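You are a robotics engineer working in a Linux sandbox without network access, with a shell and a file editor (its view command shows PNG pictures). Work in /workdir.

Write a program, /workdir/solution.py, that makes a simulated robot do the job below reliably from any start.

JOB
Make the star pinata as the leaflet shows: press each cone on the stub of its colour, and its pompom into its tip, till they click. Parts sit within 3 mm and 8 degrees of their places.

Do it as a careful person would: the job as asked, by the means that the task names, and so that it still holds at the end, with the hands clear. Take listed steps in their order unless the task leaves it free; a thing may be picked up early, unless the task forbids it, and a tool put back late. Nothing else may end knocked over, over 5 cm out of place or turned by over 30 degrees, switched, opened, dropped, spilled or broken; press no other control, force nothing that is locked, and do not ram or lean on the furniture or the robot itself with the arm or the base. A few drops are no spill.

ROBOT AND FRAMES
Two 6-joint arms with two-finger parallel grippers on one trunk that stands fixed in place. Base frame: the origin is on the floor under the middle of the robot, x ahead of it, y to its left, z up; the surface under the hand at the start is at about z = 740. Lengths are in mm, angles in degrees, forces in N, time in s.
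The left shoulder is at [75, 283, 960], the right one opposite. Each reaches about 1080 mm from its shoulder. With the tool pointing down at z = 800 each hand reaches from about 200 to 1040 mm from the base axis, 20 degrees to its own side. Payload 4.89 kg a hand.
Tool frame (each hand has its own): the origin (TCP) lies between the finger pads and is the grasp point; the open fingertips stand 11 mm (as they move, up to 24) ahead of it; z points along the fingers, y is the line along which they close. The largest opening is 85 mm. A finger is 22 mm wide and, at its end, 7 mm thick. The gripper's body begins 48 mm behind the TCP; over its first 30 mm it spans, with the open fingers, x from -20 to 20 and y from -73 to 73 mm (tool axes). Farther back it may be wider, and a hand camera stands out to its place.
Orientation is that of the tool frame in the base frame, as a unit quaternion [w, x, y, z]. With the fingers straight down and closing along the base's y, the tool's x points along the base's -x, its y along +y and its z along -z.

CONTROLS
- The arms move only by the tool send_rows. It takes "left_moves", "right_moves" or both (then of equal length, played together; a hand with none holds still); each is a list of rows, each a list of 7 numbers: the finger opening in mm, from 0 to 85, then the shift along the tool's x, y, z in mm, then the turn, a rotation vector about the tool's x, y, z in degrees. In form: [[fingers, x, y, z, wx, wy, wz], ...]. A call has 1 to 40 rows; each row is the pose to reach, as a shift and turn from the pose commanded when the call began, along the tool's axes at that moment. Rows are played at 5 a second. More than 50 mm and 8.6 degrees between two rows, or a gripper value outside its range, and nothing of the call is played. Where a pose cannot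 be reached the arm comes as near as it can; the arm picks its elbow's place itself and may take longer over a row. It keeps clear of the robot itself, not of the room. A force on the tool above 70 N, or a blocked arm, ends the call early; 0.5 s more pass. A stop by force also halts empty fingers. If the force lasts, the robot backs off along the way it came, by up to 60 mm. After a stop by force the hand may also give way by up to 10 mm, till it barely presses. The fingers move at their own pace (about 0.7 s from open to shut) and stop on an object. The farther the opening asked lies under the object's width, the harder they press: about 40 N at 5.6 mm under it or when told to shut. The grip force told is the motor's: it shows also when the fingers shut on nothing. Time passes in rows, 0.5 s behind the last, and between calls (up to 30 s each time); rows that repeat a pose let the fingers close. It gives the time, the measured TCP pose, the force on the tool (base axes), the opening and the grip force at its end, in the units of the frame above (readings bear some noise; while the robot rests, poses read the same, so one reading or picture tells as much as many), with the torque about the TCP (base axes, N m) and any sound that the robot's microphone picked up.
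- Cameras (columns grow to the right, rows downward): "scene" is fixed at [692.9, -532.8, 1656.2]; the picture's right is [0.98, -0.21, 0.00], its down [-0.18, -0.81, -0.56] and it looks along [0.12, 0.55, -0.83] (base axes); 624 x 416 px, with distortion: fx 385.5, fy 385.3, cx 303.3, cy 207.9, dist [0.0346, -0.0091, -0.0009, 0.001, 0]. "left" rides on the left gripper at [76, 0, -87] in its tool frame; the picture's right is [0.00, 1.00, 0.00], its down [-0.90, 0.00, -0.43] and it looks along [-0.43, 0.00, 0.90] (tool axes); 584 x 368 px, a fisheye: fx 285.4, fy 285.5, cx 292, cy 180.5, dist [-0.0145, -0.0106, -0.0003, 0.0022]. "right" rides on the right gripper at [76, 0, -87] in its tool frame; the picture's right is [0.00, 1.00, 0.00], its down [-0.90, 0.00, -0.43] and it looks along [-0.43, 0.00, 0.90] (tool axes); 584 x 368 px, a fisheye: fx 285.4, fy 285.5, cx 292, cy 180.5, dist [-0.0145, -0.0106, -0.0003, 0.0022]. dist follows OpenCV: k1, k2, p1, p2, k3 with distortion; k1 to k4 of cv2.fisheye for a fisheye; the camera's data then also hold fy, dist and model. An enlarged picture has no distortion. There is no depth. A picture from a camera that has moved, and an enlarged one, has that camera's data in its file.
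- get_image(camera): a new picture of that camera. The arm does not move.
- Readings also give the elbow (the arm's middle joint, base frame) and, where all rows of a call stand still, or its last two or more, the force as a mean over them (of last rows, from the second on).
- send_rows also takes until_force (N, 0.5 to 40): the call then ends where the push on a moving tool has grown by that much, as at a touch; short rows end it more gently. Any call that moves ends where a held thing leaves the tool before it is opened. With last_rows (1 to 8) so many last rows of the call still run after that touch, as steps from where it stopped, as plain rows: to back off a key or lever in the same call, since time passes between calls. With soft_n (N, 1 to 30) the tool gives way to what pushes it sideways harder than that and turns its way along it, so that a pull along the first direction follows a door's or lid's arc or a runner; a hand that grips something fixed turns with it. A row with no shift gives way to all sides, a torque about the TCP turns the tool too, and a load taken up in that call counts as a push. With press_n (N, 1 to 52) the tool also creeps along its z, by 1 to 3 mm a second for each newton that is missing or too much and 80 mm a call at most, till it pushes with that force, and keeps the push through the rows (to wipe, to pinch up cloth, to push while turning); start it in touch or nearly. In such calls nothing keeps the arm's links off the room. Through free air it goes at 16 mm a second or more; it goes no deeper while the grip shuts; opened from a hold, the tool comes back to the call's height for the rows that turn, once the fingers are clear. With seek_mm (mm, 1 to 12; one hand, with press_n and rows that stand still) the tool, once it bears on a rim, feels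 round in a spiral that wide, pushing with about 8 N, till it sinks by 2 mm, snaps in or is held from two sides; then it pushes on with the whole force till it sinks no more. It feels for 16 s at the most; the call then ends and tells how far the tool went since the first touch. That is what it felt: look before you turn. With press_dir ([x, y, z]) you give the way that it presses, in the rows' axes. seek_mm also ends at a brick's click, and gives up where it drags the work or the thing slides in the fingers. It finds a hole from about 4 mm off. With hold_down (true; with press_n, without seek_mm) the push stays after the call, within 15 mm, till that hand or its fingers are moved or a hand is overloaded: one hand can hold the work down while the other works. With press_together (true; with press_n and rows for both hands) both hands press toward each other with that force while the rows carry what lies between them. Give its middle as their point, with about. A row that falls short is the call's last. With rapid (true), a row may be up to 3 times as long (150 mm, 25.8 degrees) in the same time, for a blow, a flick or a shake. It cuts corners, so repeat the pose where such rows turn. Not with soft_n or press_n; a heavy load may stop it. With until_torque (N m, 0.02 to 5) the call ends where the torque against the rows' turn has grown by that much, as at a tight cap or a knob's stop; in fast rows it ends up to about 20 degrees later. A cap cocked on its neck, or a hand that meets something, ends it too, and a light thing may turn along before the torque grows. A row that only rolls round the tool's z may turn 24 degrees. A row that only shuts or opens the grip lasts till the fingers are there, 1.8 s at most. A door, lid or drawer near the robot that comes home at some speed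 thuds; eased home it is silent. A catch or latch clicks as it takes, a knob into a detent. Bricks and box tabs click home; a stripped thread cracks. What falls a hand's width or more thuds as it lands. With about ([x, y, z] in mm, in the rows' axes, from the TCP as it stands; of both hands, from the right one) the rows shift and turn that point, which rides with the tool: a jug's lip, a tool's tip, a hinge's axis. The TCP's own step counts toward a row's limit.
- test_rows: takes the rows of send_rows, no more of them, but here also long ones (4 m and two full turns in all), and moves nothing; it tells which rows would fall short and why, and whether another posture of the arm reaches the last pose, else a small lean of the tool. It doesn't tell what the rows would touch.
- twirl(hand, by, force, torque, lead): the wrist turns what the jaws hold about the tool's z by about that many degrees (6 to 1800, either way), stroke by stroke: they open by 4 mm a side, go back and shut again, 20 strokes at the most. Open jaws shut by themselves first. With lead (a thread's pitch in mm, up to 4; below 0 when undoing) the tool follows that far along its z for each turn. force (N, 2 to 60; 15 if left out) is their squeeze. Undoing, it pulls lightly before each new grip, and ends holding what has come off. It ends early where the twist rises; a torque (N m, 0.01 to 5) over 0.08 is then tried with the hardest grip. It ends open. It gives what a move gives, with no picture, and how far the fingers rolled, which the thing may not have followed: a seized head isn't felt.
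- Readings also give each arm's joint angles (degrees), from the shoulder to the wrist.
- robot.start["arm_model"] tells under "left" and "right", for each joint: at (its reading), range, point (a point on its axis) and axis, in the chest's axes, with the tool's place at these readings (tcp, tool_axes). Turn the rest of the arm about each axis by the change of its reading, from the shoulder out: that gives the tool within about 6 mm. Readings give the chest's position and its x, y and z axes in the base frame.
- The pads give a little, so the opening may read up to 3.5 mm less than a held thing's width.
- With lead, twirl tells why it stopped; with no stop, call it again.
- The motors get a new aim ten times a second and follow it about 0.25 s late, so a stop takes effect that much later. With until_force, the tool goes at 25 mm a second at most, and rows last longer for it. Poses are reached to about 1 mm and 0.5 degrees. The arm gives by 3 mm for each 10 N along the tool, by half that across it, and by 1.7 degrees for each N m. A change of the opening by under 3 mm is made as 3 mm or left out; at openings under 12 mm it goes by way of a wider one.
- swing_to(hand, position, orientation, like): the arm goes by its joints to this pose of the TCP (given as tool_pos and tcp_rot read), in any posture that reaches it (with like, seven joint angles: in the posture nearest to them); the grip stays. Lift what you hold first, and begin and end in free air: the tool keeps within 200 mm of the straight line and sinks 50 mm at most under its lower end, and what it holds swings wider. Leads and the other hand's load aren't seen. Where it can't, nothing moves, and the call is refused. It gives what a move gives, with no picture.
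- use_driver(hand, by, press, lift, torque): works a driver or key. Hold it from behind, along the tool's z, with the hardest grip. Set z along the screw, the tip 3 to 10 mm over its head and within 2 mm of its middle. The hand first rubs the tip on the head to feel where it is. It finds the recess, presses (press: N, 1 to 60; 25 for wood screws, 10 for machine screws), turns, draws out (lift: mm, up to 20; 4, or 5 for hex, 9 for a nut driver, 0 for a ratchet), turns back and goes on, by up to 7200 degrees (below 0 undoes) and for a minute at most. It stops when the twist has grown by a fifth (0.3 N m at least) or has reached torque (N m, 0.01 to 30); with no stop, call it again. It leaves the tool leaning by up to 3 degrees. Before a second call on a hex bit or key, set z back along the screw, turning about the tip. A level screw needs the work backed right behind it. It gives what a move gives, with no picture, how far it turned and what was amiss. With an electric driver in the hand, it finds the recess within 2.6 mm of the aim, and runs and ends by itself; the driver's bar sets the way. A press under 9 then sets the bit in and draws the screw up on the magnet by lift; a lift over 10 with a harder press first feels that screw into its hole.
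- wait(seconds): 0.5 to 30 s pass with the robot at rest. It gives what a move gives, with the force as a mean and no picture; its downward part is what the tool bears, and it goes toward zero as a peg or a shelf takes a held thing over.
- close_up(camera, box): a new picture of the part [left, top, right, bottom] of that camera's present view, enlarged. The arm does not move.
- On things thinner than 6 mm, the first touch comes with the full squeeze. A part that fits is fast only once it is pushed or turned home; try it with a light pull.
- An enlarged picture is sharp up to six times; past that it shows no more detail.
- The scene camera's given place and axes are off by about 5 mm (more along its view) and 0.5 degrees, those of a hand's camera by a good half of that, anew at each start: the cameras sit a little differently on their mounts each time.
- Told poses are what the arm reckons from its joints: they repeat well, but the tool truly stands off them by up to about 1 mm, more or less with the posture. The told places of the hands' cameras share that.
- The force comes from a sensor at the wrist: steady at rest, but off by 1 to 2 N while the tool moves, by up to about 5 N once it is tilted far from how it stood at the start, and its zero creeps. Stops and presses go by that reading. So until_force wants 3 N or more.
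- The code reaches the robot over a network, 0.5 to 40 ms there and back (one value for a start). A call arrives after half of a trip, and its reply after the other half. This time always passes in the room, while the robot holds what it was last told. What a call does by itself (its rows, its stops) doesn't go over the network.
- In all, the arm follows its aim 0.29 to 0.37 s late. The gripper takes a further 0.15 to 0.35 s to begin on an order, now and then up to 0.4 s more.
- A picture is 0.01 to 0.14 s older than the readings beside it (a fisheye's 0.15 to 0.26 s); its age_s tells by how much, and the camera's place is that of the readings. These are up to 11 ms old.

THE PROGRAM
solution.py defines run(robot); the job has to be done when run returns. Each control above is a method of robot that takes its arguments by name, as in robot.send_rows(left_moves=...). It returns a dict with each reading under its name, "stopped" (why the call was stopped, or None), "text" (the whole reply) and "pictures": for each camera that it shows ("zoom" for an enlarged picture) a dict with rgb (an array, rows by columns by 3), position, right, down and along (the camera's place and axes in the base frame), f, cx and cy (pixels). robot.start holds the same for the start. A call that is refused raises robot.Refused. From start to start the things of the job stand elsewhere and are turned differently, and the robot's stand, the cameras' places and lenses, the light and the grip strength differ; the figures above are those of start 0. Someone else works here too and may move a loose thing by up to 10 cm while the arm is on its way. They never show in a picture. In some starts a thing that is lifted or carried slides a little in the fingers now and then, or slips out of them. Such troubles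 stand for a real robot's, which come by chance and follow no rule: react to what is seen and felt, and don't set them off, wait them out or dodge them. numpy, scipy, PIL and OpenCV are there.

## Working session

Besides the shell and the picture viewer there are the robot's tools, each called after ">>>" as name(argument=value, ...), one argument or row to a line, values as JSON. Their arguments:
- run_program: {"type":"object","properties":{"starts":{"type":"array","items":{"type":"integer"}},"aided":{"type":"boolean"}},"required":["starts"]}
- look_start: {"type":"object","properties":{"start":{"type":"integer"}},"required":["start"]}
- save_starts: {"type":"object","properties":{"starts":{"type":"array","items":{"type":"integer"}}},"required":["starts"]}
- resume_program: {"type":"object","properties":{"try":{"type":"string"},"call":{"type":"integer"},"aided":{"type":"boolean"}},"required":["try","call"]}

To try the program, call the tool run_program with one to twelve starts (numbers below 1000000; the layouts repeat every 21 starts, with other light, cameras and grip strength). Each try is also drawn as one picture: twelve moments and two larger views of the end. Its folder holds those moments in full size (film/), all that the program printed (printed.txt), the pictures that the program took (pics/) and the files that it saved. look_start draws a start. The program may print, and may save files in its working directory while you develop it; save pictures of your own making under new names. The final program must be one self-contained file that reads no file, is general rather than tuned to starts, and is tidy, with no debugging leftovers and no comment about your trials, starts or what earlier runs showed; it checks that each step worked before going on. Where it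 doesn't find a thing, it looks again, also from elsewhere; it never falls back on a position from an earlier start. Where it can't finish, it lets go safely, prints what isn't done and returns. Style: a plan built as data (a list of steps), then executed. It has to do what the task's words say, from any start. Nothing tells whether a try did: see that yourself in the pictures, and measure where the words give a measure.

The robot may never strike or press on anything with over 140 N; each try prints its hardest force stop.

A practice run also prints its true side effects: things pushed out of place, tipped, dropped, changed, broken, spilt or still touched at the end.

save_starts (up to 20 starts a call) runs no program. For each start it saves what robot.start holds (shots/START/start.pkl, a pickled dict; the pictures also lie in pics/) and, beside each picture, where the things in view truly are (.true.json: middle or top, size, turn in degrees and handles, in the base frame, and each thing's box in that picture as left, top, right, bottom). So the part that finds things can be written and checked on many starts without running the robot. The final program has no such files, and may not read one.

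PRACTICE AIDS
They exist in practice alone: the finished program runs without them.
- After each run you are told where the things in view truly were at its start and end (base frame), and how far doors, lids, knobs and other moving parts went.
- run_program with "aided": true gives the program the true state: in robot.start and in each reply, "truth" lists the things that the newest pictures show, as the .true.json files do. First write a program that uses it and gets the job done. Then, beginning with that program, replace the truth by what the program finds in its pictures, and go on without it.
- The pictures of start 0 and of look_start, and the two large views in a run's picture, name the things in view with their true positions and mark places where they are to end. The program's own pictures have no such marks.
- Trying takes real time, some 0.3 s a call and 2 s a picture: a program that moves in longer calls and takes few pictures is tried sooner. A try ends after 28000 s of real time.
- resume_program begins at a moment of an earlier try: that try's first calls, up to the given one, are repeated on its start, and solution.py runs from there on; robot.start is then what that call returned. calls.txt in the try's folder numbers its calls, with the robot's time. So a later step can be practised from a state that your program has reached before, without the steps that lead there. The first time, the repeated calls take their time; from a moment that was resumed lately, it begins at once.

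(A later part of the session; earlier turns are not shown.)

```bash
cd /workdir; cat src/60_work.py
```

```text
# ------------------------------------------------------------------ the work

def name_of(part):
    return f"the {part[1]} {part[0]}"


def middle_of(part, pose):
    return pose.p + pose.z * CONE[-1][0] / 2 * (part[0] == "cone")


def misfit(pose, seat, along=0.0):
    """How far a point on a part's axis lies beside its seat's axis, how far out the part is, and its lean."""
    return (norm(seat.inverse().apply(pose.p + along * pose.z)[:2]), float((pose.p - seat.p) @ seat.z), angle(pose.z, seat.z))


class Maker:
    """Carries out the plan's steps. A step raises Trouble unless it is seen or felt to have worked."""

    def __init__(self, robot):
        self.rig, self.world = Rig(robot), World()
        self.hands = list(self.rig.hands.values())
        self.overview = []  # the pictures of the last survey
        self.holder, self.spot = None, None  # the hand that holds the pot, the pot's place for the work
        self.clicked = set()

    # -------------------------------------------------------------- moving about

    def solids_for(self, hand):
        return self.world.solids(hands=[self.rig.other(hand)])

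    def go(self, hand, goal, opening=None, settle=1):
        """Takes a clear way to the goal; tells whether there was one."""
        route = find_route(hand, goal, hand.gap if opening is None else opening, self.solids_for(hand))
        if route:
            hand.opening = hand.opening if opening is None else opening
            if not hand.move(*route, settle=settle):
                raise Trouble(f"the {hand.side} hand was stopped on its way")
        return bool(route)

    def travel(self, hand, goal, opening=None, settle=1):
        """Goes to the goal, if need be after the other hand has made way."""
        if self.go(hand, goal, opening, settle):
            return
        other = self.rig.other(hand)
        if other is self.holder or other.load or not self.go(other, rest_pose(other)) or not self.go(hand, goal, opening, settle):
            raise Trouble(f"the {hand.side} hand finds no clear way")

    def park(self, hand):
        """Takes the hand out of the way, unless it is."""
        self.let_go(hand)
        if hand.pose.p[1] * hand.arm.side < 330 or hand.pose.p[2] < 1050:
            self.travel(hand, rest_pose(hand), settle=0)

    def view_from(self, hand, target, wishes, **options):
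        """Goes to the best place from which the camera sees the target; tells whether there was one."""
        places = viewpoints(hand, target, wishes, self.solids_for(hand), **options)
        return any(self.go(hand, pose, VIEWING, settle=2) for pose in itertools.islice(places, 6))

    # -------------------------------------------------------------- looking

    def survey(self):
        """Finds everything on the table, from further places too as long as something is missing."""
        self.overview = []
        for places in SURVEYS:
            for hand in self.hands:
                self.park(self.rig.other(hand))
                for x, y in places:
                    pose = Pose(np.array([x, y * hand.arm.side, 1150.0]), frame(heading(0, -86), heading(180)))
                    if self.go(hand, within_reach(hand.arm, pose), 85.0, settle=2):
                        self.overview.append(hand.look())
            if self.notice() and len(self.world.loose) + len(self.world.fitted) == len(PARTS):
                return
        if not self.notice():
            raise Trouble("the pot is not in sight")

    def notice(self):
        """Reads the survey's pictures; tells whether they show the pot."""
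        world = self.world
        pot = find_pot(self.overview, world.fitted, world.height)
        if pot is None:
            return False
        world.pot = pot
        world.leaflet = world.leaflet or find_leaflet(self.overview)
        world.table = find_table(self.overview) if world.table is None else world.table
        views = [view.without(world.covers()) for view in self.overview]
        found = {part: find_part(views, *part) for part in PARTS if part not in world.fitted}
        world.loose = {part: pose for part, (score, pose) in found.items() if score > 0.4}
        for kind in BOARDS:
            places = [pose.p for part, pose in world.loose.items() if part[0] == kind]
            near = world.boards[kind].p if kind in world.boards else np.median(places, axis=0) if places else None
            board = None if near is None else find_board(views, kind, near)
            if board:
                world.boards[kind] = board
        return world.table is not None

    def calibrate(self):
        """Learns how the hand cameras sit on their mounts, from views of the pot."""
        world, views = self.world, []
        for hand in self.hands:
            self.park(self.rig.other(hand))
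            side, home = hand.arm.side, azimuth_of(hand.arm.base - world.pot.p)
            for aside, rise, distance, roll in CALIBRATION:
                wishes = [(farther / 50 + higher / 10, heading(home + side * aside, rise + higher), distance + farther)
                          for farther in (0, 50) for higher in (0, 12)]
                if self.view_from(hand, world.pot.p, wishes, rolls=(side * roll,)):
                    views.append(hand.look(world.pot.p + 12 * UP, 88))
        pot, errors = fit_cameras(views, world.pot)
        agreeing = [view.side for view in views if pot_likeness(view, pot, []) > 0.88]
        if len(agreeing) < len(views) or any(agreeing.count(hand.side) < 3 for hand in self.hands):
            raise Trouble("the views of the pot do not agree")
        for hand in self.hands:
            hand.mount_error = errors[hand.side]
        for view in self.overview:
            view.correct(errors[view.side])
        world.height = pot.p[2]
        self.notice()
        world.pot = pot

    def locate_pot(self, hand):
        """Finds the pot anew from where the hand is."""
        world = self.world
        view = hand.look(world.pot.p + 15 * UP, 135 if world.fitted else 95)
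        pot = world.upright(world.pot)
        pot = slid(pot, fit_outlines([view], [pot_pieces(world.fitted)], lambda x: [slid(pot, x)], [5, 5, 5], (7, 3, 1.5)).x)
        if pot_likeness(view, pot, world.fitted) < 0.6:
            view = hand.look()
            pot = find_pot([view], world.fitted, world.height)
            if pot is None or pot_likeness(view, pot, world.fitted) < 0.6:
                raise Trouble("the pot is not where it was")
        world.pot = pot

    def locate(self, part, views):
        """Finds a loose part and its neighbours in close views; gives the views that agree on it."""
        world = self.world
        kind, colour = part
        shape = OUTLINE["cone" if kind == "cone" else "ball"]
        score, pose = find_part(views, *part, prior=world.loose[part])
        if len(views) > 1 and (score < 0.5 or any((likeness([view], pose.apply(shape), colour) or 1) < 0.45 for view in views)):
            return self.locate(part, views[-1:])
        if score < 0.5:
            return []
        world.loose[part] = pose
        for other, before in list(world.loose.items()):
            if other != part and norm(before.p - pose.p) < 260:
                score, now = find_part(views, *other, prior=before)
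                if score > 0.6 and norm(now.p - before.p) < 140:
                    world.loose[other] = now
            now = world.loose[other]
            if other[0] == "pompom" and norm(now.p - pose.p) < 60:
                world.loose[other] = resting_pompom(views, other[1], now.p)
        return views

    def measure(self, part, pose, hand):
        """Where a part at its joint lies, and where its seat is, by both cameras; the first is None if it isn't there."""
        world, (kind, colour) = self.world, part
        target = (world.joint(part) + middle_of(part, pose)) / 2
        views = [each.look(target, 80 if kind == "cone" else 45) for each in (hand, self.rig.other(hand))]
        if hand.load:
            pose = after_slip(views, part, pose, hand.pose)
        others = [each for each in world.fitted if each != part]
        pose, world.pot = fit_joint(views, part, pose, world.upright(world.pot), others)
        if (likeness(views, pose.apply(OUTLINE[kind]), colour) or 0) < 0.4:
            return None
        return pose

    # -------------------------------------------------------------- the pot

    def hold(self, hand, azimuth):
        """Takes the pot by its top, with the camera towards the azimuth."""
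        world = self.world
        tool, width, way = pot_grip(world, azimuth)
        if hand is self.holder:
            if angle(hand.pose.R[:, 0], tool.R[:, 0]) < 5:
                return
            self.holder = None
            hand.set_gap(width + 18)
            if not hand.move(tool, turn=20.0):
                raise Trouble("the hand was stopped at the pot")
        else:
            for _ in range(3):
                self.travel(hand, tool.shifted(way * UP), width + 18, settle=2)
                self.locate_pot(hand)
                tool = pot_grip(world, azimuth)[0]
                if norm((tool.p - hand.pose.p)[:2]) < 8:
                    break
            above = hand.pose
            if not hand.move(tool.shifted((way - 8) * UP), tool, step=5.0, until_force=7):
                hand.move(above)
                raise Trouble("the hand met something at the pot")
        hand.set_gap(0)
        self.holder = hand
        if not -5 < hand.gap - width < 3:
            raise Trouble("the fingers did not shut on the pot")

    def let_go(self, hand):
        if hand is self.holder:
            _, width, way = pot_grip(self.world, 0)
            hand.set_gap(width + 18)
            self.holder = None
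            hand.move(hand.pose.shifted(way * UP), step=25.0, settle=0)

    def shift_pot(self, hand, place, turn, azimuths):
        """Slides the pot to a place and turns it; the hand takes it with its camera towards one of the azimuths."""
        world, other = self.world, self.rig.other(hand)
        yaw = azimuth_of(world.pot.R[:, 0]) + turn
        self.let_go(other)
        swept = Solids()
        for share in np.linspace(0, 1, 13):
            swept.add_pot(slid(world.pot, np.r_[(place - world.pot.p)[:2], turn] * share), world.fitted)
        swept.balls += [np.r_[p, 125.0] for p in np.linspace(world.pot.p, place, 3) + 200 * UP]
        if swept.clearance(other.balls(other.pose, other.gap)) < 15:
            self.park(other)
        for azimuth in azimuths:
            tool = pot_grip(world, azimuth)[0]
            if follows(hand.arm, [tool] + pot_path(world.pot, place, turn, tool)):
                break
        else:
            raise Trouble("the pot is out of reach")
        self.hold(hand, azimuth)
        turn += wrap(yaw - turn - azimuth_of(world.pot.R[:, 0]))
        grip, path = hand.pose.inverse().times(world.pot), pot_path(world.pot, place, turn, hand.pose)
        middle = len(path) // 2 if abs(turn) > 140 else 0  # a call's rows stay under half a turn
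        done = hand.play(path[:middle]) and hand.play(path[middle:] + path[-1:] * 2)
        world.pot = world.upright(hand.pose.times(grip))
        if not done:
            raise Trouble("the pot would not move")
        self.locate_pot(hand)
        if norm((world.pot.p - place)[:2]) > 12 or abs(wrap(azimuth_of(world.pot.R[:, 0]) - yaw)) > 8:
            raise Trouble("the pot did not follow the hand")

    def station(self, kind):
        """Slides the pot to where both hands can work at it, clear of the parts of this kind."""
        world = self.world
        self.spot = choose_station(world, kind, self.hands)
        if self.spot is None:
            raise Trouble("there is no free place for the pot")
        if norm((self.spot - world.pot.p)[:2]) > 15:
            sides = [pose.p[1] - world.pot.p[1] for part, pose in world.loose.items() if part[0] == kind]
            hands = self.hands[::-1] if sum(sides) > 0 else self.hands
            hand = next((hand for hand in hands if hand.arm.reaches(pot_grip(world, 180)[0].shifted(80 * UP))), hands[0])
            across = azimuth_of(self.spot - world.pot.p) + 90  # the fingers close along the slide
            azimuths = sorted((across, across + 180), key=lambda azimuth: abs(wrap(azimuth - 180))) + [180]
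            self.shift_pot(hand, self.spot, 0.0, azimuths)

    def present(self, part, hand):
        """The other hand turns the part's joint towards this hand, and gets ready to watch it."""
        world, helper, side = self.world, self.rig.other(hand), hand.arm.side
        self.let_go(hand)
        if norm((self.spot - world.pot.p)[:2]) > 25:
            self.station(part[0])
        if part[1] != TOP:
            turn = wrap(side * SERVING + 60 * RING.index(part[1]) - azimuth_of(world.pot.R[:, 0]))
            azimuths = [side * HOLDING - turn + aside for aside in (0, 30, -30, 60, -60, 90, -90, 120, -120)]
            if helper is self.holder and part[0] == "cone":
                azimuths.insert(0, azimuth_of(helper.pose.R[:, 0]))
            if abs(turn) > 6:
                self.shift_pot(helper, world.pot.p, turn, azimuths)
            if part[0] == "pompom":
                return self.hold(helper, side * HOLDING)
        self.let_go(helper)
        if not self.view_from(helper, world.joint(part), watching_wishes(part, side), rolls=(0, 45, -45)):
            self.park(hand)
            if not self.view_from(helper, world.joint(part), watching_wishes(part, side)):
                raise Trouble("there is no place to watch from")

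    # -------------------------------------------------------------- the parts

    def look_for(self, part, hand, views):
        """Adds a picture from where the hand is to the views of a loose part, and finds it in them."""
        world = self.world
        close = hand.look(middle_of(part, world.loose[part]), 85 if part[0] == "cone" else 50)
        views = self.locate(part, views[-2:] + [close.without(world.covers())])
        if not views and not self.locate(part, [hand.look().without(world.covers())]):
            raise Trouble(f"{name_of(part)} is not where it was")
        return views

    def approach(self, part, hand, helper):
        """Brings the hand before a loose part, looking till it is sure of it; gives the grasp, or None."""
        world, views, grasp = self.world, [], None
        for _ in range(6):
            pose = world.loose[part]
            if grasp and not self.go(hand, grasp.tool.backed(APPROACH), grasp.opening, settle=2):
                world.failed.append(grasp.tool)
                grasp = None
            if not grasp:
                wishes = [wish for wish in finding_wishes(part[0], pose, hand.arm)
                          if all(angle(wish[1], view.camera.p - pose.p) > 25 for view in views)]
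                if not self.view_from(hand, middle_of(part, pose), wishes):
                    return None
            before, views = grasp, self.look_for(part, hand, views)
            grasp = choose_grasp(world, part, world.loose[part], hand, helper, steady=bool(before)) if views else None
            if len(views) > 1:
                if grasp is None:
                    return None
                ready = grasp.tool.backed(APPROACH)
                if norm(ready.p - hand.pose.p) < 30 and norm(spin_of(ready.R.T @ hand.pose.R)) < 25:
                    self.travel(hand, ready, grasp.opening, settle=0)
                    return grasp
        raise Trouble(f"the views of {name_of(part)} do not agree")

    def take(self, part, hand, grasp):
        """Goes in, shuts the fingers on the part and lifts it."""
        world, ready = self.world, hand.pose
        hand.move(grasp.tool, step=5.0, until_force=5)
        if norm(hand.pose.p - grasp.tool.p) < 2.5:
            hand.set_gap(0)
            if -5.5 < hand.gap - grasp.width < 3:
                hand.load = (part, load_pose(hand.pose, world.loose.pop(part)))
                hand.move(hand.pose.shifted(LIFT * UP), step=14.0, settle=0)
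                return self.check_load(hand)
            hand.set_gap(max(grasp.opening, hand.gap + 6))
        world.failed.append(grasp.tool)
        hand.move(ready, step=15.0)
        raise Trouble(f"the fingers did not get round {name_of(part)}")

    def check_load(self, hand):
        if hand.gap < 12:
            part, hand.load = hand.load[0], None
            raise Trouble(f"{name_of(part)} slipped out of the fingers")

    def release(self, hand):
        """Lets go of the load and backs off; gives the pose at which it was left."""
        pose, hand.load = hand.pose.times(hand.load[1]), None
        hand.set_gap(hand.gap + RELEASE + 1)
        hand.move(hand.pose.backed(APPROACH), step=14.0, settle=0)
        return pose

    def put_down(self, hand, worker):
        """Lays the held part on a free spot where the worker can take it well."""
        world, part = self.world, hand.load[0]
        for tool in itertools.islice(landing_poses(world, hand, worker), 6):
            if self.go(hand, tool.shifted(25 * UP)):
                self.check_load(hand)
                hand.move(tool.shifted(-5 * UP), step=3.0, settle=0, until_force=4)
                world.loose[part] = self.release(hand)
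                return
        raise Trouble(f"there is no place to put {name_of(part)} down")

    def fetch(self, part, hand):
        """Takes the part so that it can be set on; one that lies badly is first laid elsewhere."""
        world, helper = self.world, self.rig.other(hand)
        for _ in range(4):
            grasp = self.approach(part, hand, helper)
            if grasp:
                self.take(part, hand, grasp)
                if grasp.direct:
                    return
                self.put_down(hand, hand)
            else:
                self.free(part, hand)
                self.present(part, hand)
        raise Trouble(f"{name_of(part)} can't be taken well")

    def free(self, part, worker):
        """Gets a part that the worker can't take into the open, or else one of its neighbours out of the way."""
        world, helper = self.world, self.rig.other(worker)
        self.park(helper)

        def apart(other):
            return norm(middle_of(other, world.loose[other]) - middle_of(part, world.loose[part]))

        near = [other for other in sorted(world.loose, key=apart) if apart(other) < 130]
        for other, hand in itertools.product(near[:4], (worker, helper)):
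            if choose_grasp(world, other, world.loose[other], hand):
                self.park(self.rig.other(hand))
                grasp = self.approach(other, hand, None)
                if grasp:
                    self.take(other, hand, grasp)
                    return self.put_down(hand, worker)
        self.spot = self.spot + np.inf
        raise Trouble(f"{name_of(part)} is out of the fingers' reach")

    def line_up(self, part, hand):
        """Brings the held part before its joint, correcting by both cameras; gives the tool's pose for its seat."""
        world, helper, kind = self.world, self.rig.other(hand), part[0]
        lead, near, tolerance = (0.0, STANDOFF, 3.0) if kind == "cone" else (-PEG_END, 5.0, 1.0)
        setting, aligned = None, False
        for standoff in [STANDOFF] + [near] * 6:
            setting = setting_pose(world, part, hand.load[1], hand, helper, hand.gap + RELEASE + 1, setting and hand.pose)
            if setting is None:
                raise Trouble(f"{name_of(part)} lies badly in the fingers")
            goal = setting[1].shifted(world.seat(part).z * (OVERLAP[kind] + standoff))
            if aligned:
                hand.move(goal, step=4.0, turn=3.0)
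                return setting[1]
            self.travel(hand, goal, settle=2)
            self.check_load(hand)
            pose = self.measure(part, hand.pose.times(hand.load[1]), hand)
            if pose is None:
                raise Trouble(f"{name_of(part)} is not seen in the fingers")
            hand.load = (part, load_pose(hand.pose, pose))
            beside, out, lean = misfit(pose, world.seat(part), lead)
            aligned = beside < tolerance and lean < 4 and abs(out - OVERLAP[kind] - near) < 4
        raise Trouble(f"{name_of(part)} does not line up")

    def set_on(self, part, hand):
        """Slides the held part on, presses it home if the pot is backed up, and lets go of it."""
        world, clicks = self.world, self.rig.clicks
        for _ in range(3):
            tool = self.line_up(part, hand)
            before, axis = hand.pose, world.seat(part).z
            hand.move(tool.shifted(3 * axis), step=2.0, settle=0, until_force=4)
            pose = hand.pose.times(hand.load[1])
            backed = self.holder or part[1] == TOP
            if not backed:
                pose = self.measure(part, pose, hand)
            if pose and misfit(pose, world.seat(part))[1] < 8:
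                if backed and self.rig.clicks == clicks:
                    hand.push(-axis)
                if self.rig.clicks > clicks:
                    self.clicked.add(part)
                world.fitted.append(part)
                self.release(hand)
                return
            hand.move(before, step=6.0)
        raise Trouble(f"{name_of(part)} does not go on")

    def press(self, part, hand):
        """Presses a part home with the shut fingers, while the other hand holds the pot against it."""
        world, helper = self.world, self.rig.other(hand)
        for holding in (False, True):
            if holding and part[1] != TOP:
                self.hold(helper, hand.arm.side * HOLDING)
            tool = pressing_pose(world, part, hand, helper)
            if tool is None:
                raise Trouble(f"there is no room to press {name_of(part)}")
            self.travel(hand, tool.backed(9 if holding else 40), 0.0, settle=0)
        hand.move(tool.backed(-3), step=3.0, settle=0, until_force=4)
        if hand.push(tool.z):
            self.clicked.add(part)
        hand.move(tool.backed(45), step=20.0, settle=2)

    def check(self, part, hand):
        """Makes sure that the part has clicked and sits at its place."""
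        world = self.world
        pose = self.measure(part, world.seat(part), hand)
        if pose is None:
            world.fitted.remove(part)
            self.clicked.discard(part)
            raise Trouble(f"{name_of(part)} has come off")
        beside, out, lean = misfit(pose, world.seat(part))
        if part not in self.clicked or math.hypot(beside, out) > 3 or part[0] == "cone" and lean > 8:
            raise Trouble(f"{name_of(part)} is not home")

    def fit(self, kind, colour):
        """Puts one part on and presses it till it clicks."""
        world, part = self.world, (kind, colour)
        if part in world.fitted:
            hand = self.hands[kind == "pompom"]
        elif part in world.loose:
            hand = self.hands[bool(world.loose[part].p[1] < world.pot.p[1])]
        else:
            raise Trouble(f"{name_of(part)} is not in sight")
        self.present(part, hand)
        if part not in world.fitted:
            self.fetch(part, hand)
            self.set_on(part, hand)
        if part not in self.clicked:
            self.press(part, hand)
        self.check(part, hand)

    def inspect(self):
        """Looks once more at the finished star."""
        world, missing = self.world, set(PARTS)
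        for hand in self.hands:
            self.park(self.rig.other(hand))
            home = azimuth_of(hand.arm.base - world.pot.p)
            wishes = [(abs(rise - 62) / 20 + distance / 200, heading(home, rise), distance) for rise in (62, 50) for distance in (400, 340)]
            if self.view_from(hand, world.pot.p + 40 * UP, wishes, rolls=(0,)):
                self.locate_pot(hand)
                view = hand.look(world.pot.p + 40 * UP, 200)
                missing -= {part for part in PARTS if (likeness([view], world.seat(part).apply(OUTLINE[part[0]]), part[1]) or 0) > 0.3}
        if missing:
            raise Trouble(" and ".join(map(name_of, sorted(missing))) + " can't be seen on the star")

    # -------------------------------------------------------------- after trouble

    def clear_hands(self):
        """Leaves both hands empty and out of the way."""
        for hand in self.hands:
            if hand.load and hand.gap < 12:
                hand.load = None
            if hand.load:
                self.put_down(hand, hand)
        for hand in sorted(self.hands, key=lambda hand: hand is self.holder):
            self.park(hand)

    def recover(self):
        self.clear_hands()
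        self.survey()


def carry_out(maker, step):
    """Tries a step, after trouble again with a fresh look; tells whether it worked."""
    name, *arguments = step
    for attempt in range(ATTEMPTS):
        try:
            if attempt:
                maker.recover()
            getattr(maker, name)(*arguments)
            return True
        except Trouble as trouble:
            print(f"{' '.join(step)}: {trouble}")
    return False


def run(robot):
    maker = Maker(robot)
    left = list(itertools.dropwhile(lambda step: carry_out(maker, step), PLAN))
    try:
        maker.clear_hands()
    except Trouble as trouble:
        print(f"The hands are not clear: {trouble}")
    print("Not done: " + ", ".join(" ".join(step) for step in left) if left else "The star pinata is finished.")
```

```bash
cd /workdir; cat src/50_plan.py
```

```text
# ------------------------------------------------------------------ planning

class World:
    """What is known of the things on the table. A part is named (kind, colour)."""

    def __init__(self):
        self.pot, self.fitted, self.loose = None, [], {}
        self.boards, self.leaflet, self.table = {}, None, None
        self.height = TABLE + POT_HEIGHT  # of the pot's middle
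        self.failed = []  # tool poses of grasps that were blocked or came up empty

    def upright(self, pot):
        """The pot's pose as it stands on the table."""
        return pot_pose(pot.p[0], pot.p[1], azimuth_of(pot.R[:, 0]), self.height)

    def seat(self, part):
        """The pose of a part that is home."""
        return self.pot.times(stub_pose(part[1], SEAT[part[0]]))

    def joint(self, part):
        """Where a part first meets what takes it."""
        seat = self.seat(part)
        return seat.p + seat.z * (OVERLAP["cone"] if part[0] == "cone" else -BALL_FLAT)

    def inland(self, point):
        """How far a point lies inside the table's edge."""
        return cv2.pointPolygonTest(self.table, (float(point[0]), float(point[1])), True)

    def solids(self, skip=(), hands=(), floor=TABLE):
        solids = Solids(floor)
        if self.pot and "pot" not in skip:
            solids.add_pot(self.pot, [part for part in self.fitted if part not in skip])
        for part, pose in self.loose.items():
            if part not in skip:
                solids.add_part(part[0], pose)
        for kind, pose in self.boards.items():
            side, thickness = BOARDS[kind]
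            solids.boxes.append((pose.backed(thickness / 2), np.array([side, side, thickness]) / 2))
        if self.leaflet:
            solids.boxes.append(self.leaflet)
        for hand in hands:
            solids.balls += list(hand.bulk())
        return solids

    def covers(self):
        """Convex bodies that stand in the way of a look for loose parts."""
        bodies = [points * 1.06 for points, _ in pot_pieces(self.fitted)]
        bodies += [sphere(100) * (POT_RADIUS + 5), revolve([(-POT_HEIGHT, POT_RADIUS + 2), (-50.0, 25.0)])]
        bodies = [self.pot.apply(points) for points in bodies]
        if self.leaflet:
            pose, half = self.leaflet
            bodies.append(pose.apply(list(itertools.product(*zip(-half, half)))))
        return bodies


def within_reach(arm, pose):
    """The pose, drawn towards the arm's base as far as it takes to reach it."""
    inward = unit((arm.base - pose.p) * [1, 1, 0])
    return next((pose.shifted(inward * by) for by in range(0, 301, 20) if arm.reaches(pose.shifted(inward * by))), None)


def rest_pose(hand):
    return Pose(np.array([500.0, 400.0 * hand.arm.side, 1100.0]), frame(-UP, heading(180)))


def room_at(hand, solids, poses, gap, least=0.0):
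    """The least clearance of hand and arm at the poses, or the first one under least; -inf out of reach."""
    room = math.inf
    for pose in poses:
        room = min(room, solids.clearance(hand.balls(pose, gap)) if hand.arm.reaches(pose) else -math.inf)
        if room < least:
            break
    return room


def find_route(hand, goal, opening, solids):
    """Poses to pass on a clear way to the goal, the goal included; None if there is none."""
    start, gaps = hand.pose, {round(hand.gap), round(opening)}

    def room(pose, gaps):
        if not hand.arm.reaches(pose, 4.0):
            return -math.inf
        return min(solids.clearance(hand.balls(pose, each, hand.load)) for each in gaps)

    # Near its ends a way may be as tight as they are.
    ends = [(pose.p, max(min(tight - 1.5, 0.6 * tight), -30)) for pose, tight in ((start, room(start, gaps)), (goal, room(goal, [opening])))]
    known = {}

    def clear(a, b):
        if (id(a), id(b)) not in known:
            at, count = hand.arm.path(a, b, 20.0, 8.0)
            known[id(a), id(b)] = all(room(pose, gaps) > min(15, *(tight + 0.12 * norm(pose.p - p) for p, tight in ends))
                                      for pose in map(at, np.linspace(0, 1, count + 1)[1:]))
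        return known[id(a), id(b)]

    def raised(pose, height):
        return pose if pose.p[2] > height - 20 else within_reach(hand.arm, Pose(np.r_[pose.p[:2], height], pose.R))

    def rows(route):
        return sum(5 + hand.arm.path(a, b, 42.0, 7.5)[1] for a, b in zip([start] + route, route))

    def way_out(pose):
        ways = [-pose.z, UP] + [heading(azimuth, 25) for azimuth in range(0, 360, 45)]
        return pose.shifted(70 * max(ways, key=lambda way: sum(min(room(pose.shifted(by * way), gaps), by) / by for by in (10, 30, 70))))

    if clear(start, goal):
        return [goal]
    routes, rest = [], rest_pose(hand)
    leave, arrive = way_out(start), way_out(goal)
    for height in (900, 960, 1020, 1080, 1140):
        up, down = raised(start, height), raised(goal, height)
        routes += [[up], [down], [up, down], [leave, down], [up, arrive], [up, rest, down],
                   [leave, raised(leave, height), down], [leave, raised(leave, height), raised(arrive, height), arrive]]
    routes = [[pose for pose, before in zip(route, [start] + route) if pose is not before and pose is not goal] + [goal]
              for route in routes + [[leave], [arrive], [leave, arrive]] if all(route)]
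    return next((route for route in sorted(routes, key=rows) if all(map(clear, [start] + route, route))), None)


def viewpoints(hand, target, wishes, solids, rolls=(0, 45, -45, 90, -90, 135, -135)):
    """Tool poses, best first, for a look at the target; wishes are (cost, direction, distance)."""
    now, toward = hand.pose, unit((hand.arm.base - target) * [1, 1, 0]) - 0.5 * UP
    options = []
    for cost, direction, distance in wishes:
        hindrance = max(0.0, 16 - solids.distance(target + np.outer(np.arange(40, distance, 10), direction)).min()) / 8
        for roll in rolls:
            pose = hand.aim(target, direction, distance, spin(direction * roll) @ toward)
            if hand.arm.reaches(pose):
                effort = abs(hand.arm.roll(pose) - hand.arm.roll(now)) + angle(pose.z, now.z) + norm(pose.p - now.p) / 6
                options.append((cost + hindrance + effort / 250, pose))
    ranked = (pose for _, pose in sorted(options, key=lambda option: option[0]))
    return (pose for pose in ranked if room_at(hand, solids, [pose], hand.gap) > 20)


def load_pose(tool, pose):
    """A part's pose in the tool frame, with its free roll set so that its x faces the hand."""
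    held = tool.inverse().times(pose)
    return Pose(held.p, frame(held.z, -UP - [0.01, 0, 0]))


def setting_pose(world, part, load, hand, helper, opening, near=None):
    """(cost, tool pose with the load at its seat) that leaves room and lets both cameras see; or None."""
    kind, seat, joint = part[0], world.seat(part), world.joint(part)
    solids, eye = world.solids(hands=[helper]), helper.pose.times(helper.mount).p
    sight = joint + seat.z * (80 if kind == "cone" else 20) + np.outer(np.arange(8, 140, 4.0), unit(eye - joint))
    options, best = [], None
    for turn in range(-180, 180, 10):
        tool = Pose(seat.p, seat.R @ spin([0, 0, turn])).times(load.inverse())
        if tool.z[2] < -0.05 and hand.arm.reaches(tool):
            joints, own = hand.arm.joints(tool), unit(tool.times(hand.mount).p - joint)
            apart = angle(own, eye - joint)
            cost = angle(tool.z, -UP) / 120 + abs(joints[5]) / 400 + abs(joints[4] - 90) / 150
            cost += max(0, 55 - min(apart, 180 - apart)) / 25 + (kind == "pompom") * max(0, 55 - angle(own, seat.z)) / 25
            options.append((cost + (norm(spin_of(near.R.T @ tool.R)) / 25 if near else 0), tool))
    for cost, tool in sorted(options, key=lambda option: option[0]):
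        if best and cost > best[0]:
            break
        outside = tool.shifted(seat.z * (OVERLAP[kind] + STANDOFF))
        room = room_at(hand, solids, [tool.shifted(-2 * seat.z), outside, tool.backed(25), tool.backed(50)], opening, least=2.5)
        if room > 2.5:
            skin = outside.apply(hand_balls(opening)[::3, :3])
            cost += max(0, 6 - room) / 10 + max(0, 8 - np.linalg.norm(skin[:, None] - sight, axis=2).min()) / 6
            best = (cost, tool) if not best or cost < best[0] else best
    return best


Grasp = namedtuple("Grasp", "cost tool opening width direct")


def grasp_options(kind, pose):
    """Ways to pinch a part across its axis: (cost, tool pose, opening, width at the pads, the way's name)."""
    axis, down = pose.z, frame(pose.z, -UP)[:, 0]
    upright = angle(axis, UP) < 25
    rolls = range(-180, 180, 15) if upright else (0, 10, -10, 20, -20, 32, -32, 45, -45)
    # A spot is (place on the axis, its way ahead of the tool's origin, its way off the pads' middle, cost).
    if kind == "cone":
        leans, easiest = ((28, 36, 45, 60), 36) if upright else ((50, 60, 68, 76, 85, 95, 105, 120), 76)
        spots = ((14, 10, 0, 0.0), (15, 16, 0, 0.15), (24, 17, 0, 0.7), (38, 19, 0, 1.1), (52, 20, 0, 1.5))
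        twists, margins = (0, 180), ((7.0, 0.0), (4.0, 0.5))
    else:
        leans, easiest = ((0, 14, 28), 28) if upright else ((40, 53, 66, 80, 95, 110), 66)
        spots = ((0, 18, 0, 0.0), (0, 20, 0, 0.4), (0, 20, 4.5, 1.0), (0, 20, -4.5, 1.0), (0, 21.5, 0, 2.5))
        twists = (180, 0) if upright else (180, 160, -160, 135, -135, 110, -110, 90, -90, 65, -65, 30, -30, 0)
        margins = ((5.0, 0.0), (3.0, 0.5))
    for lean, roll in itertools.product(leans, rolls):
        side, c, s = spin(axis * roll) @ down, math.cos(math.radians(lean)), math.sin(math.radians(lean))
        plain = frame(side * s - axis * c, axis * s + side * c)
        tilt = angle(plain[:, 2], -UP)
        for twist in twists if tilt < 60 else ():
            axes = plain @ spin([0, 0, twist])
            cost = abs(lean - easiest) / 60 + tilt / 100 + min(abs(wrap(twist - twists[0])) / 50, 0.6)
            cost += 0 if upright else abs(roll) / 50
            for (place, ahead, off, spot_cost), (margin, tight_cost) in itertools.product(spots, margins):
                width = 2 * (cone_radius(place - 11) if kind == "cone" else BALL)
                tool = Pose(pose.p + axis * place - axes @ [off, 0, ahead], axes)
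                yield cost + spot_cost + tight_cost, tool, width + 2 * margin, width, (lean, twist, place, ahead, off)


def choose_grasp(world, part, pose, hand, helper=None, steady=False):
    """The best clear grasp; it is direct if the part can be set on from it while the helper looks on."""
    solids, itself = world.solids(skip=[part], hands=[hand.rig.other(hand)]), Solids(-math.inf)
    itself.add_part(part[0], pose)
    now, settings, options, best = hand.pose, {}, [], None
    for cost, tool, *rest in grasp_options(part[0], pose):
        turn = angle(tool.z, now.z) + angle(tool.R[:, 0], now.R[:, 0])
        cost += sum(1.5 for other in world.failed if norm(other.p - tool.p) < 12 and abs(other.R[:, 1] @ tool.R[:, 1]) > 0.9)
        options.append((cost + turn / (60 if steady else 900), tool, *rest))
    for cost, tool, opening, width, way in sorted(options, key=lambda option: option[0]):
        if best and cost > best.cost:
            break
        fingers = placed(hand_balls(opening), tool)
        if solids.clearance(fingers[fingers[:, 3] == 0]) < 1.5 or itself.clearance(fingers) < 1.5:
            continue
        poses = [tool.backed(by) for by in (0, 12, 30, APPROACH)]
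        room = min(room_at(hand, solids, poses, opening), room_at(hand, solids, [tool, tool.shifted(LIFT * UP)], width - 2),
                   itself.clearance(placed(hand_balls(width), tool)) + 4)
        if room < 1.5:
            continue
        cost += 0.3 * max(0, 4 - room) + 0.1 * max(0, 7 - room_at(hand, solids, poses[:1], opening))
        if helper and way not in settings and (not best or cost < best.cost):
            settings[way] = setting_pose(world, part, load_pose(tool, pose), hand, helper, width + RELEASE)
        cost += 0 if not helper else settings[way][0] if settings.get(way) else 3.0
        if not best or cost < best.cost:
            best = Grasp(cost, tool, opening, width, bool(settings.get(way)))
    return best


def landing_poses(world, hand, worker):
    """Tool poses, best first, that lay the held part on a free spot in the worker's easy reach."""
    (kind, _), load = hand.load
    around, solids = world.solids(floor=-math.inf), world.solids(hands=[hand.rig.other(hand)])
    spots = np.array(list(itertools.product(np.arange(640, 960, 20.0), np.arange(-600, 601, 20.0), [TABLE + 15])))
    free = around.distance(spots) - (60 if kind == "cone" else 28)
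    far = np.linalg.norm((spots - worker.arm.base)[:, :2], axis=1)
    off = worker.arm.side * (spots[:, 1] - world.pot.p[1])
    inland = np.array([world.inland(spot) for spot in spots])
    costs = (np.maximum(0, 40 - free) / 20 + np.maximum(0, far - 780) / 50 + np.maximum(0, 230 - off) / 40
             + np.maximum(0, 120 - inland) / 30 + np.linalg.norm(spots - hand.pose.p, axis=1) / 500)
    rests = [(-11.0, 46.0), (90.0, 0.0)] if kind == "cone" else [(24.0, 0.0), (0.0, 0.0), (-20.0, 0.0), (60.0, 0.0)]
    options = []
    for index in [i for i in np.argsort(costs) if free[i] > 12 and inland[i] > 70][:6]:
        home = azimuth_of(worker.arm.base - spots[index]) + (0 if kind == "cone" else 180)
        for (order, (rise, middle)), azimuth, roll in itertools.product(enumerate(rests), range(-180, 180, 30), range(-90, 91, 15)):
            axis = heading(home + azimuth, rise)
            pose = Pose(spots[index] - axis * middle, frame(axis, UP + 1e-2 * heading(home + azimuth + 180)) @ spin([0, 0, roll]))
            lowest = placed(part_balls(kind), pose)
            tool = pose.shifted(UP * (TABLE + 1.0 - (lowest[:, 2] - lowest[:, 3]).min())).times(load.inverse())
            if angle(tool.z, -UP) < 55:
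                options.append((costs[index] + 0.6 * order + angle(tool.z, -UP) / 60 + max(0, abs(azimuth) - 60) / 90, tool))
    ranked = (tool for _, tool in sorted(options, key=lambda option: option[0]))
    return (tool for tool in ranked
            if room_at(hand, solids, [tool, tool.backed(APPROACH), tool.shifted(LIFT * UP)], hand.gap + RELEASE) > 1.5)


def choose_station(world, kind, hands):
    """Where the pot serves best: in both hands' reach and away from the parts of this kind."""
    pot = world.pot.p
    others, leaflet = world.solids(skip=["pot"], floor=-math.inf), Solids(-math.inf)
    leaflet.boxes = [world.leaflet] if world.leaflet else []
    waiting = np.array([pose.p + pose.z * 40 * (kind == "cone") for part, pose in world.loose.items() if part[0] == kind] or [pot + 999])

    def room(points):
        return np.minimum(others.distance(points - UP * (POT_HEIGHT - 5)) - POT_RADIUS, others.distance(points) - 90)

    spots = np.array(list(itertools.product(np.arange(660, 860, 10.0), np.arange(-200, 201, 10.0), [pot[2]])))
    apart = np.linalg.norm((spots[:, None] - waiting)[..., :2], axis=2).min(1)
    costs = (np.maximum(0, 250 - apart) + 1.2 * np.abs(spots[:, 0] - 750) + 0.15 * np.linalg.norm(spots - pot, axis=1)
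             + 2 * np.maximum(0, 35 - room(spots)) + 3 * np.maximum(0, 220 - leaflet.distance(spots + 60 * UP)))
    for spot in spots[np.argsort(costs)]:
        above = Pose(np.r_[spot[:2], pot[2] + 215], frame(-UP, heading(180)))
        way = room(np.linspace(pot, spot, 12))
        if (way[-1] > 10 and way.min() > min(6, way[0] - 1) and world.inland(spot) > POT_RADIUS + 25
                and all(hand.arm.reaches(above) for hand in hands)):
            return spot
    return None


def pot_grip(world, azimuth, tilt=0.0):
    """(tool pose, width, way down) for a hold on the top stub or its cone; the camera faces the azimuth."""
    capped = ("cone", TOP) in world.fitted
    height, width, way = (SEAT["cone"] + 27, 2 * cone_radius(27), 70.0) if capped else (FLANGE[1][0] + 1.5, 2 * PLUG[0][1], 40.0)
    z = heading(azimuth + 180, tilt - 90)
    tips = world.pot.p + UP * (height + 11 * math.sin(math.radians(tilt)))
    return Pose(tips - z * fingertip(width), frame(z, heading(azimuth))), width, way


def pot_path(pot, place, turn, tool):
    """Tool poses that slide the held pot to a place and turn it by so many degrees."""
    count = max(2, math.ceil(max(norm(place - pot.p) / 18, abs(turn) / 7.5)))
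    grip = pot.inverse().times(tool)
    return [slid(pot, np.r_[(place - pot.p)[:2], turn] * t).times(grip) for t in eased(count)]


def follows(arm, poses):
    """Whether the arm reaches all poses without its last joint passing its stop."""
    return all(map(arm.reaches, poses)) and np.abs(np.diff([arm.roll(pose) for pose in poses])).max(initial=0) < 60


def pressing_pose(world, part, hand, helper):
    """The tool pose at which the shut fingers touch the outer end of a part that is home; or None."""
    seat, solids = world.seat(part), world.solids(skip=[part], hands=[helper])
    p = seat.p + seat.z * ((CONE[-1][0] if part[0] == "cone" else BALL) + fingertip(0))
    poses = [hand.arm.rolled(p, -seat.z, roll) for roll in range(-150, 151, 15)]
    poses.sort(key=lambda pose: abs(hand.arm.roll(pose) - hand.arm.roll(hand.pose)))
    return next((pose for pose in poses if room_at(hand, solids, [pose.backed(by) for by in (-15, 10, 40)], 0) > 12), None)


def watching_wishes(part, side):
    """From where the helper best sees a part being set on by the hand of this side."""
    azimuth, rise = (225, 25) if part[1] == TOP else (SERVING + 90, 38)
    return [(abs(aside) / 60 + higher / 40 + (distance - 260) / 200, heading(side * (azimuth + aside), rise + higher), distance)
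            for aside in (0, 15, -15, 30) for higher in (0, 12) for distance in (260, 310)]


def finding_wishes(kind, pose, arm):
    """From where a loose part is best seen: from well above, and a cone from its side."""
    home, nearest = azimuth_of(arm.base - pose.p), 250 if kind == "cone" else 200
    return [(abs(aside) / 150 + abs(rise - 58) / 60 + farther / 150 + (kind == "cone") * abs(heading(home + aside, rise) @ pose.z),
             heading(home + aside, rise), nearest + farther)
            for aside in range(-90, 91, 30) for rise in (58, 75) for farther in (0, 70, 150)]
```

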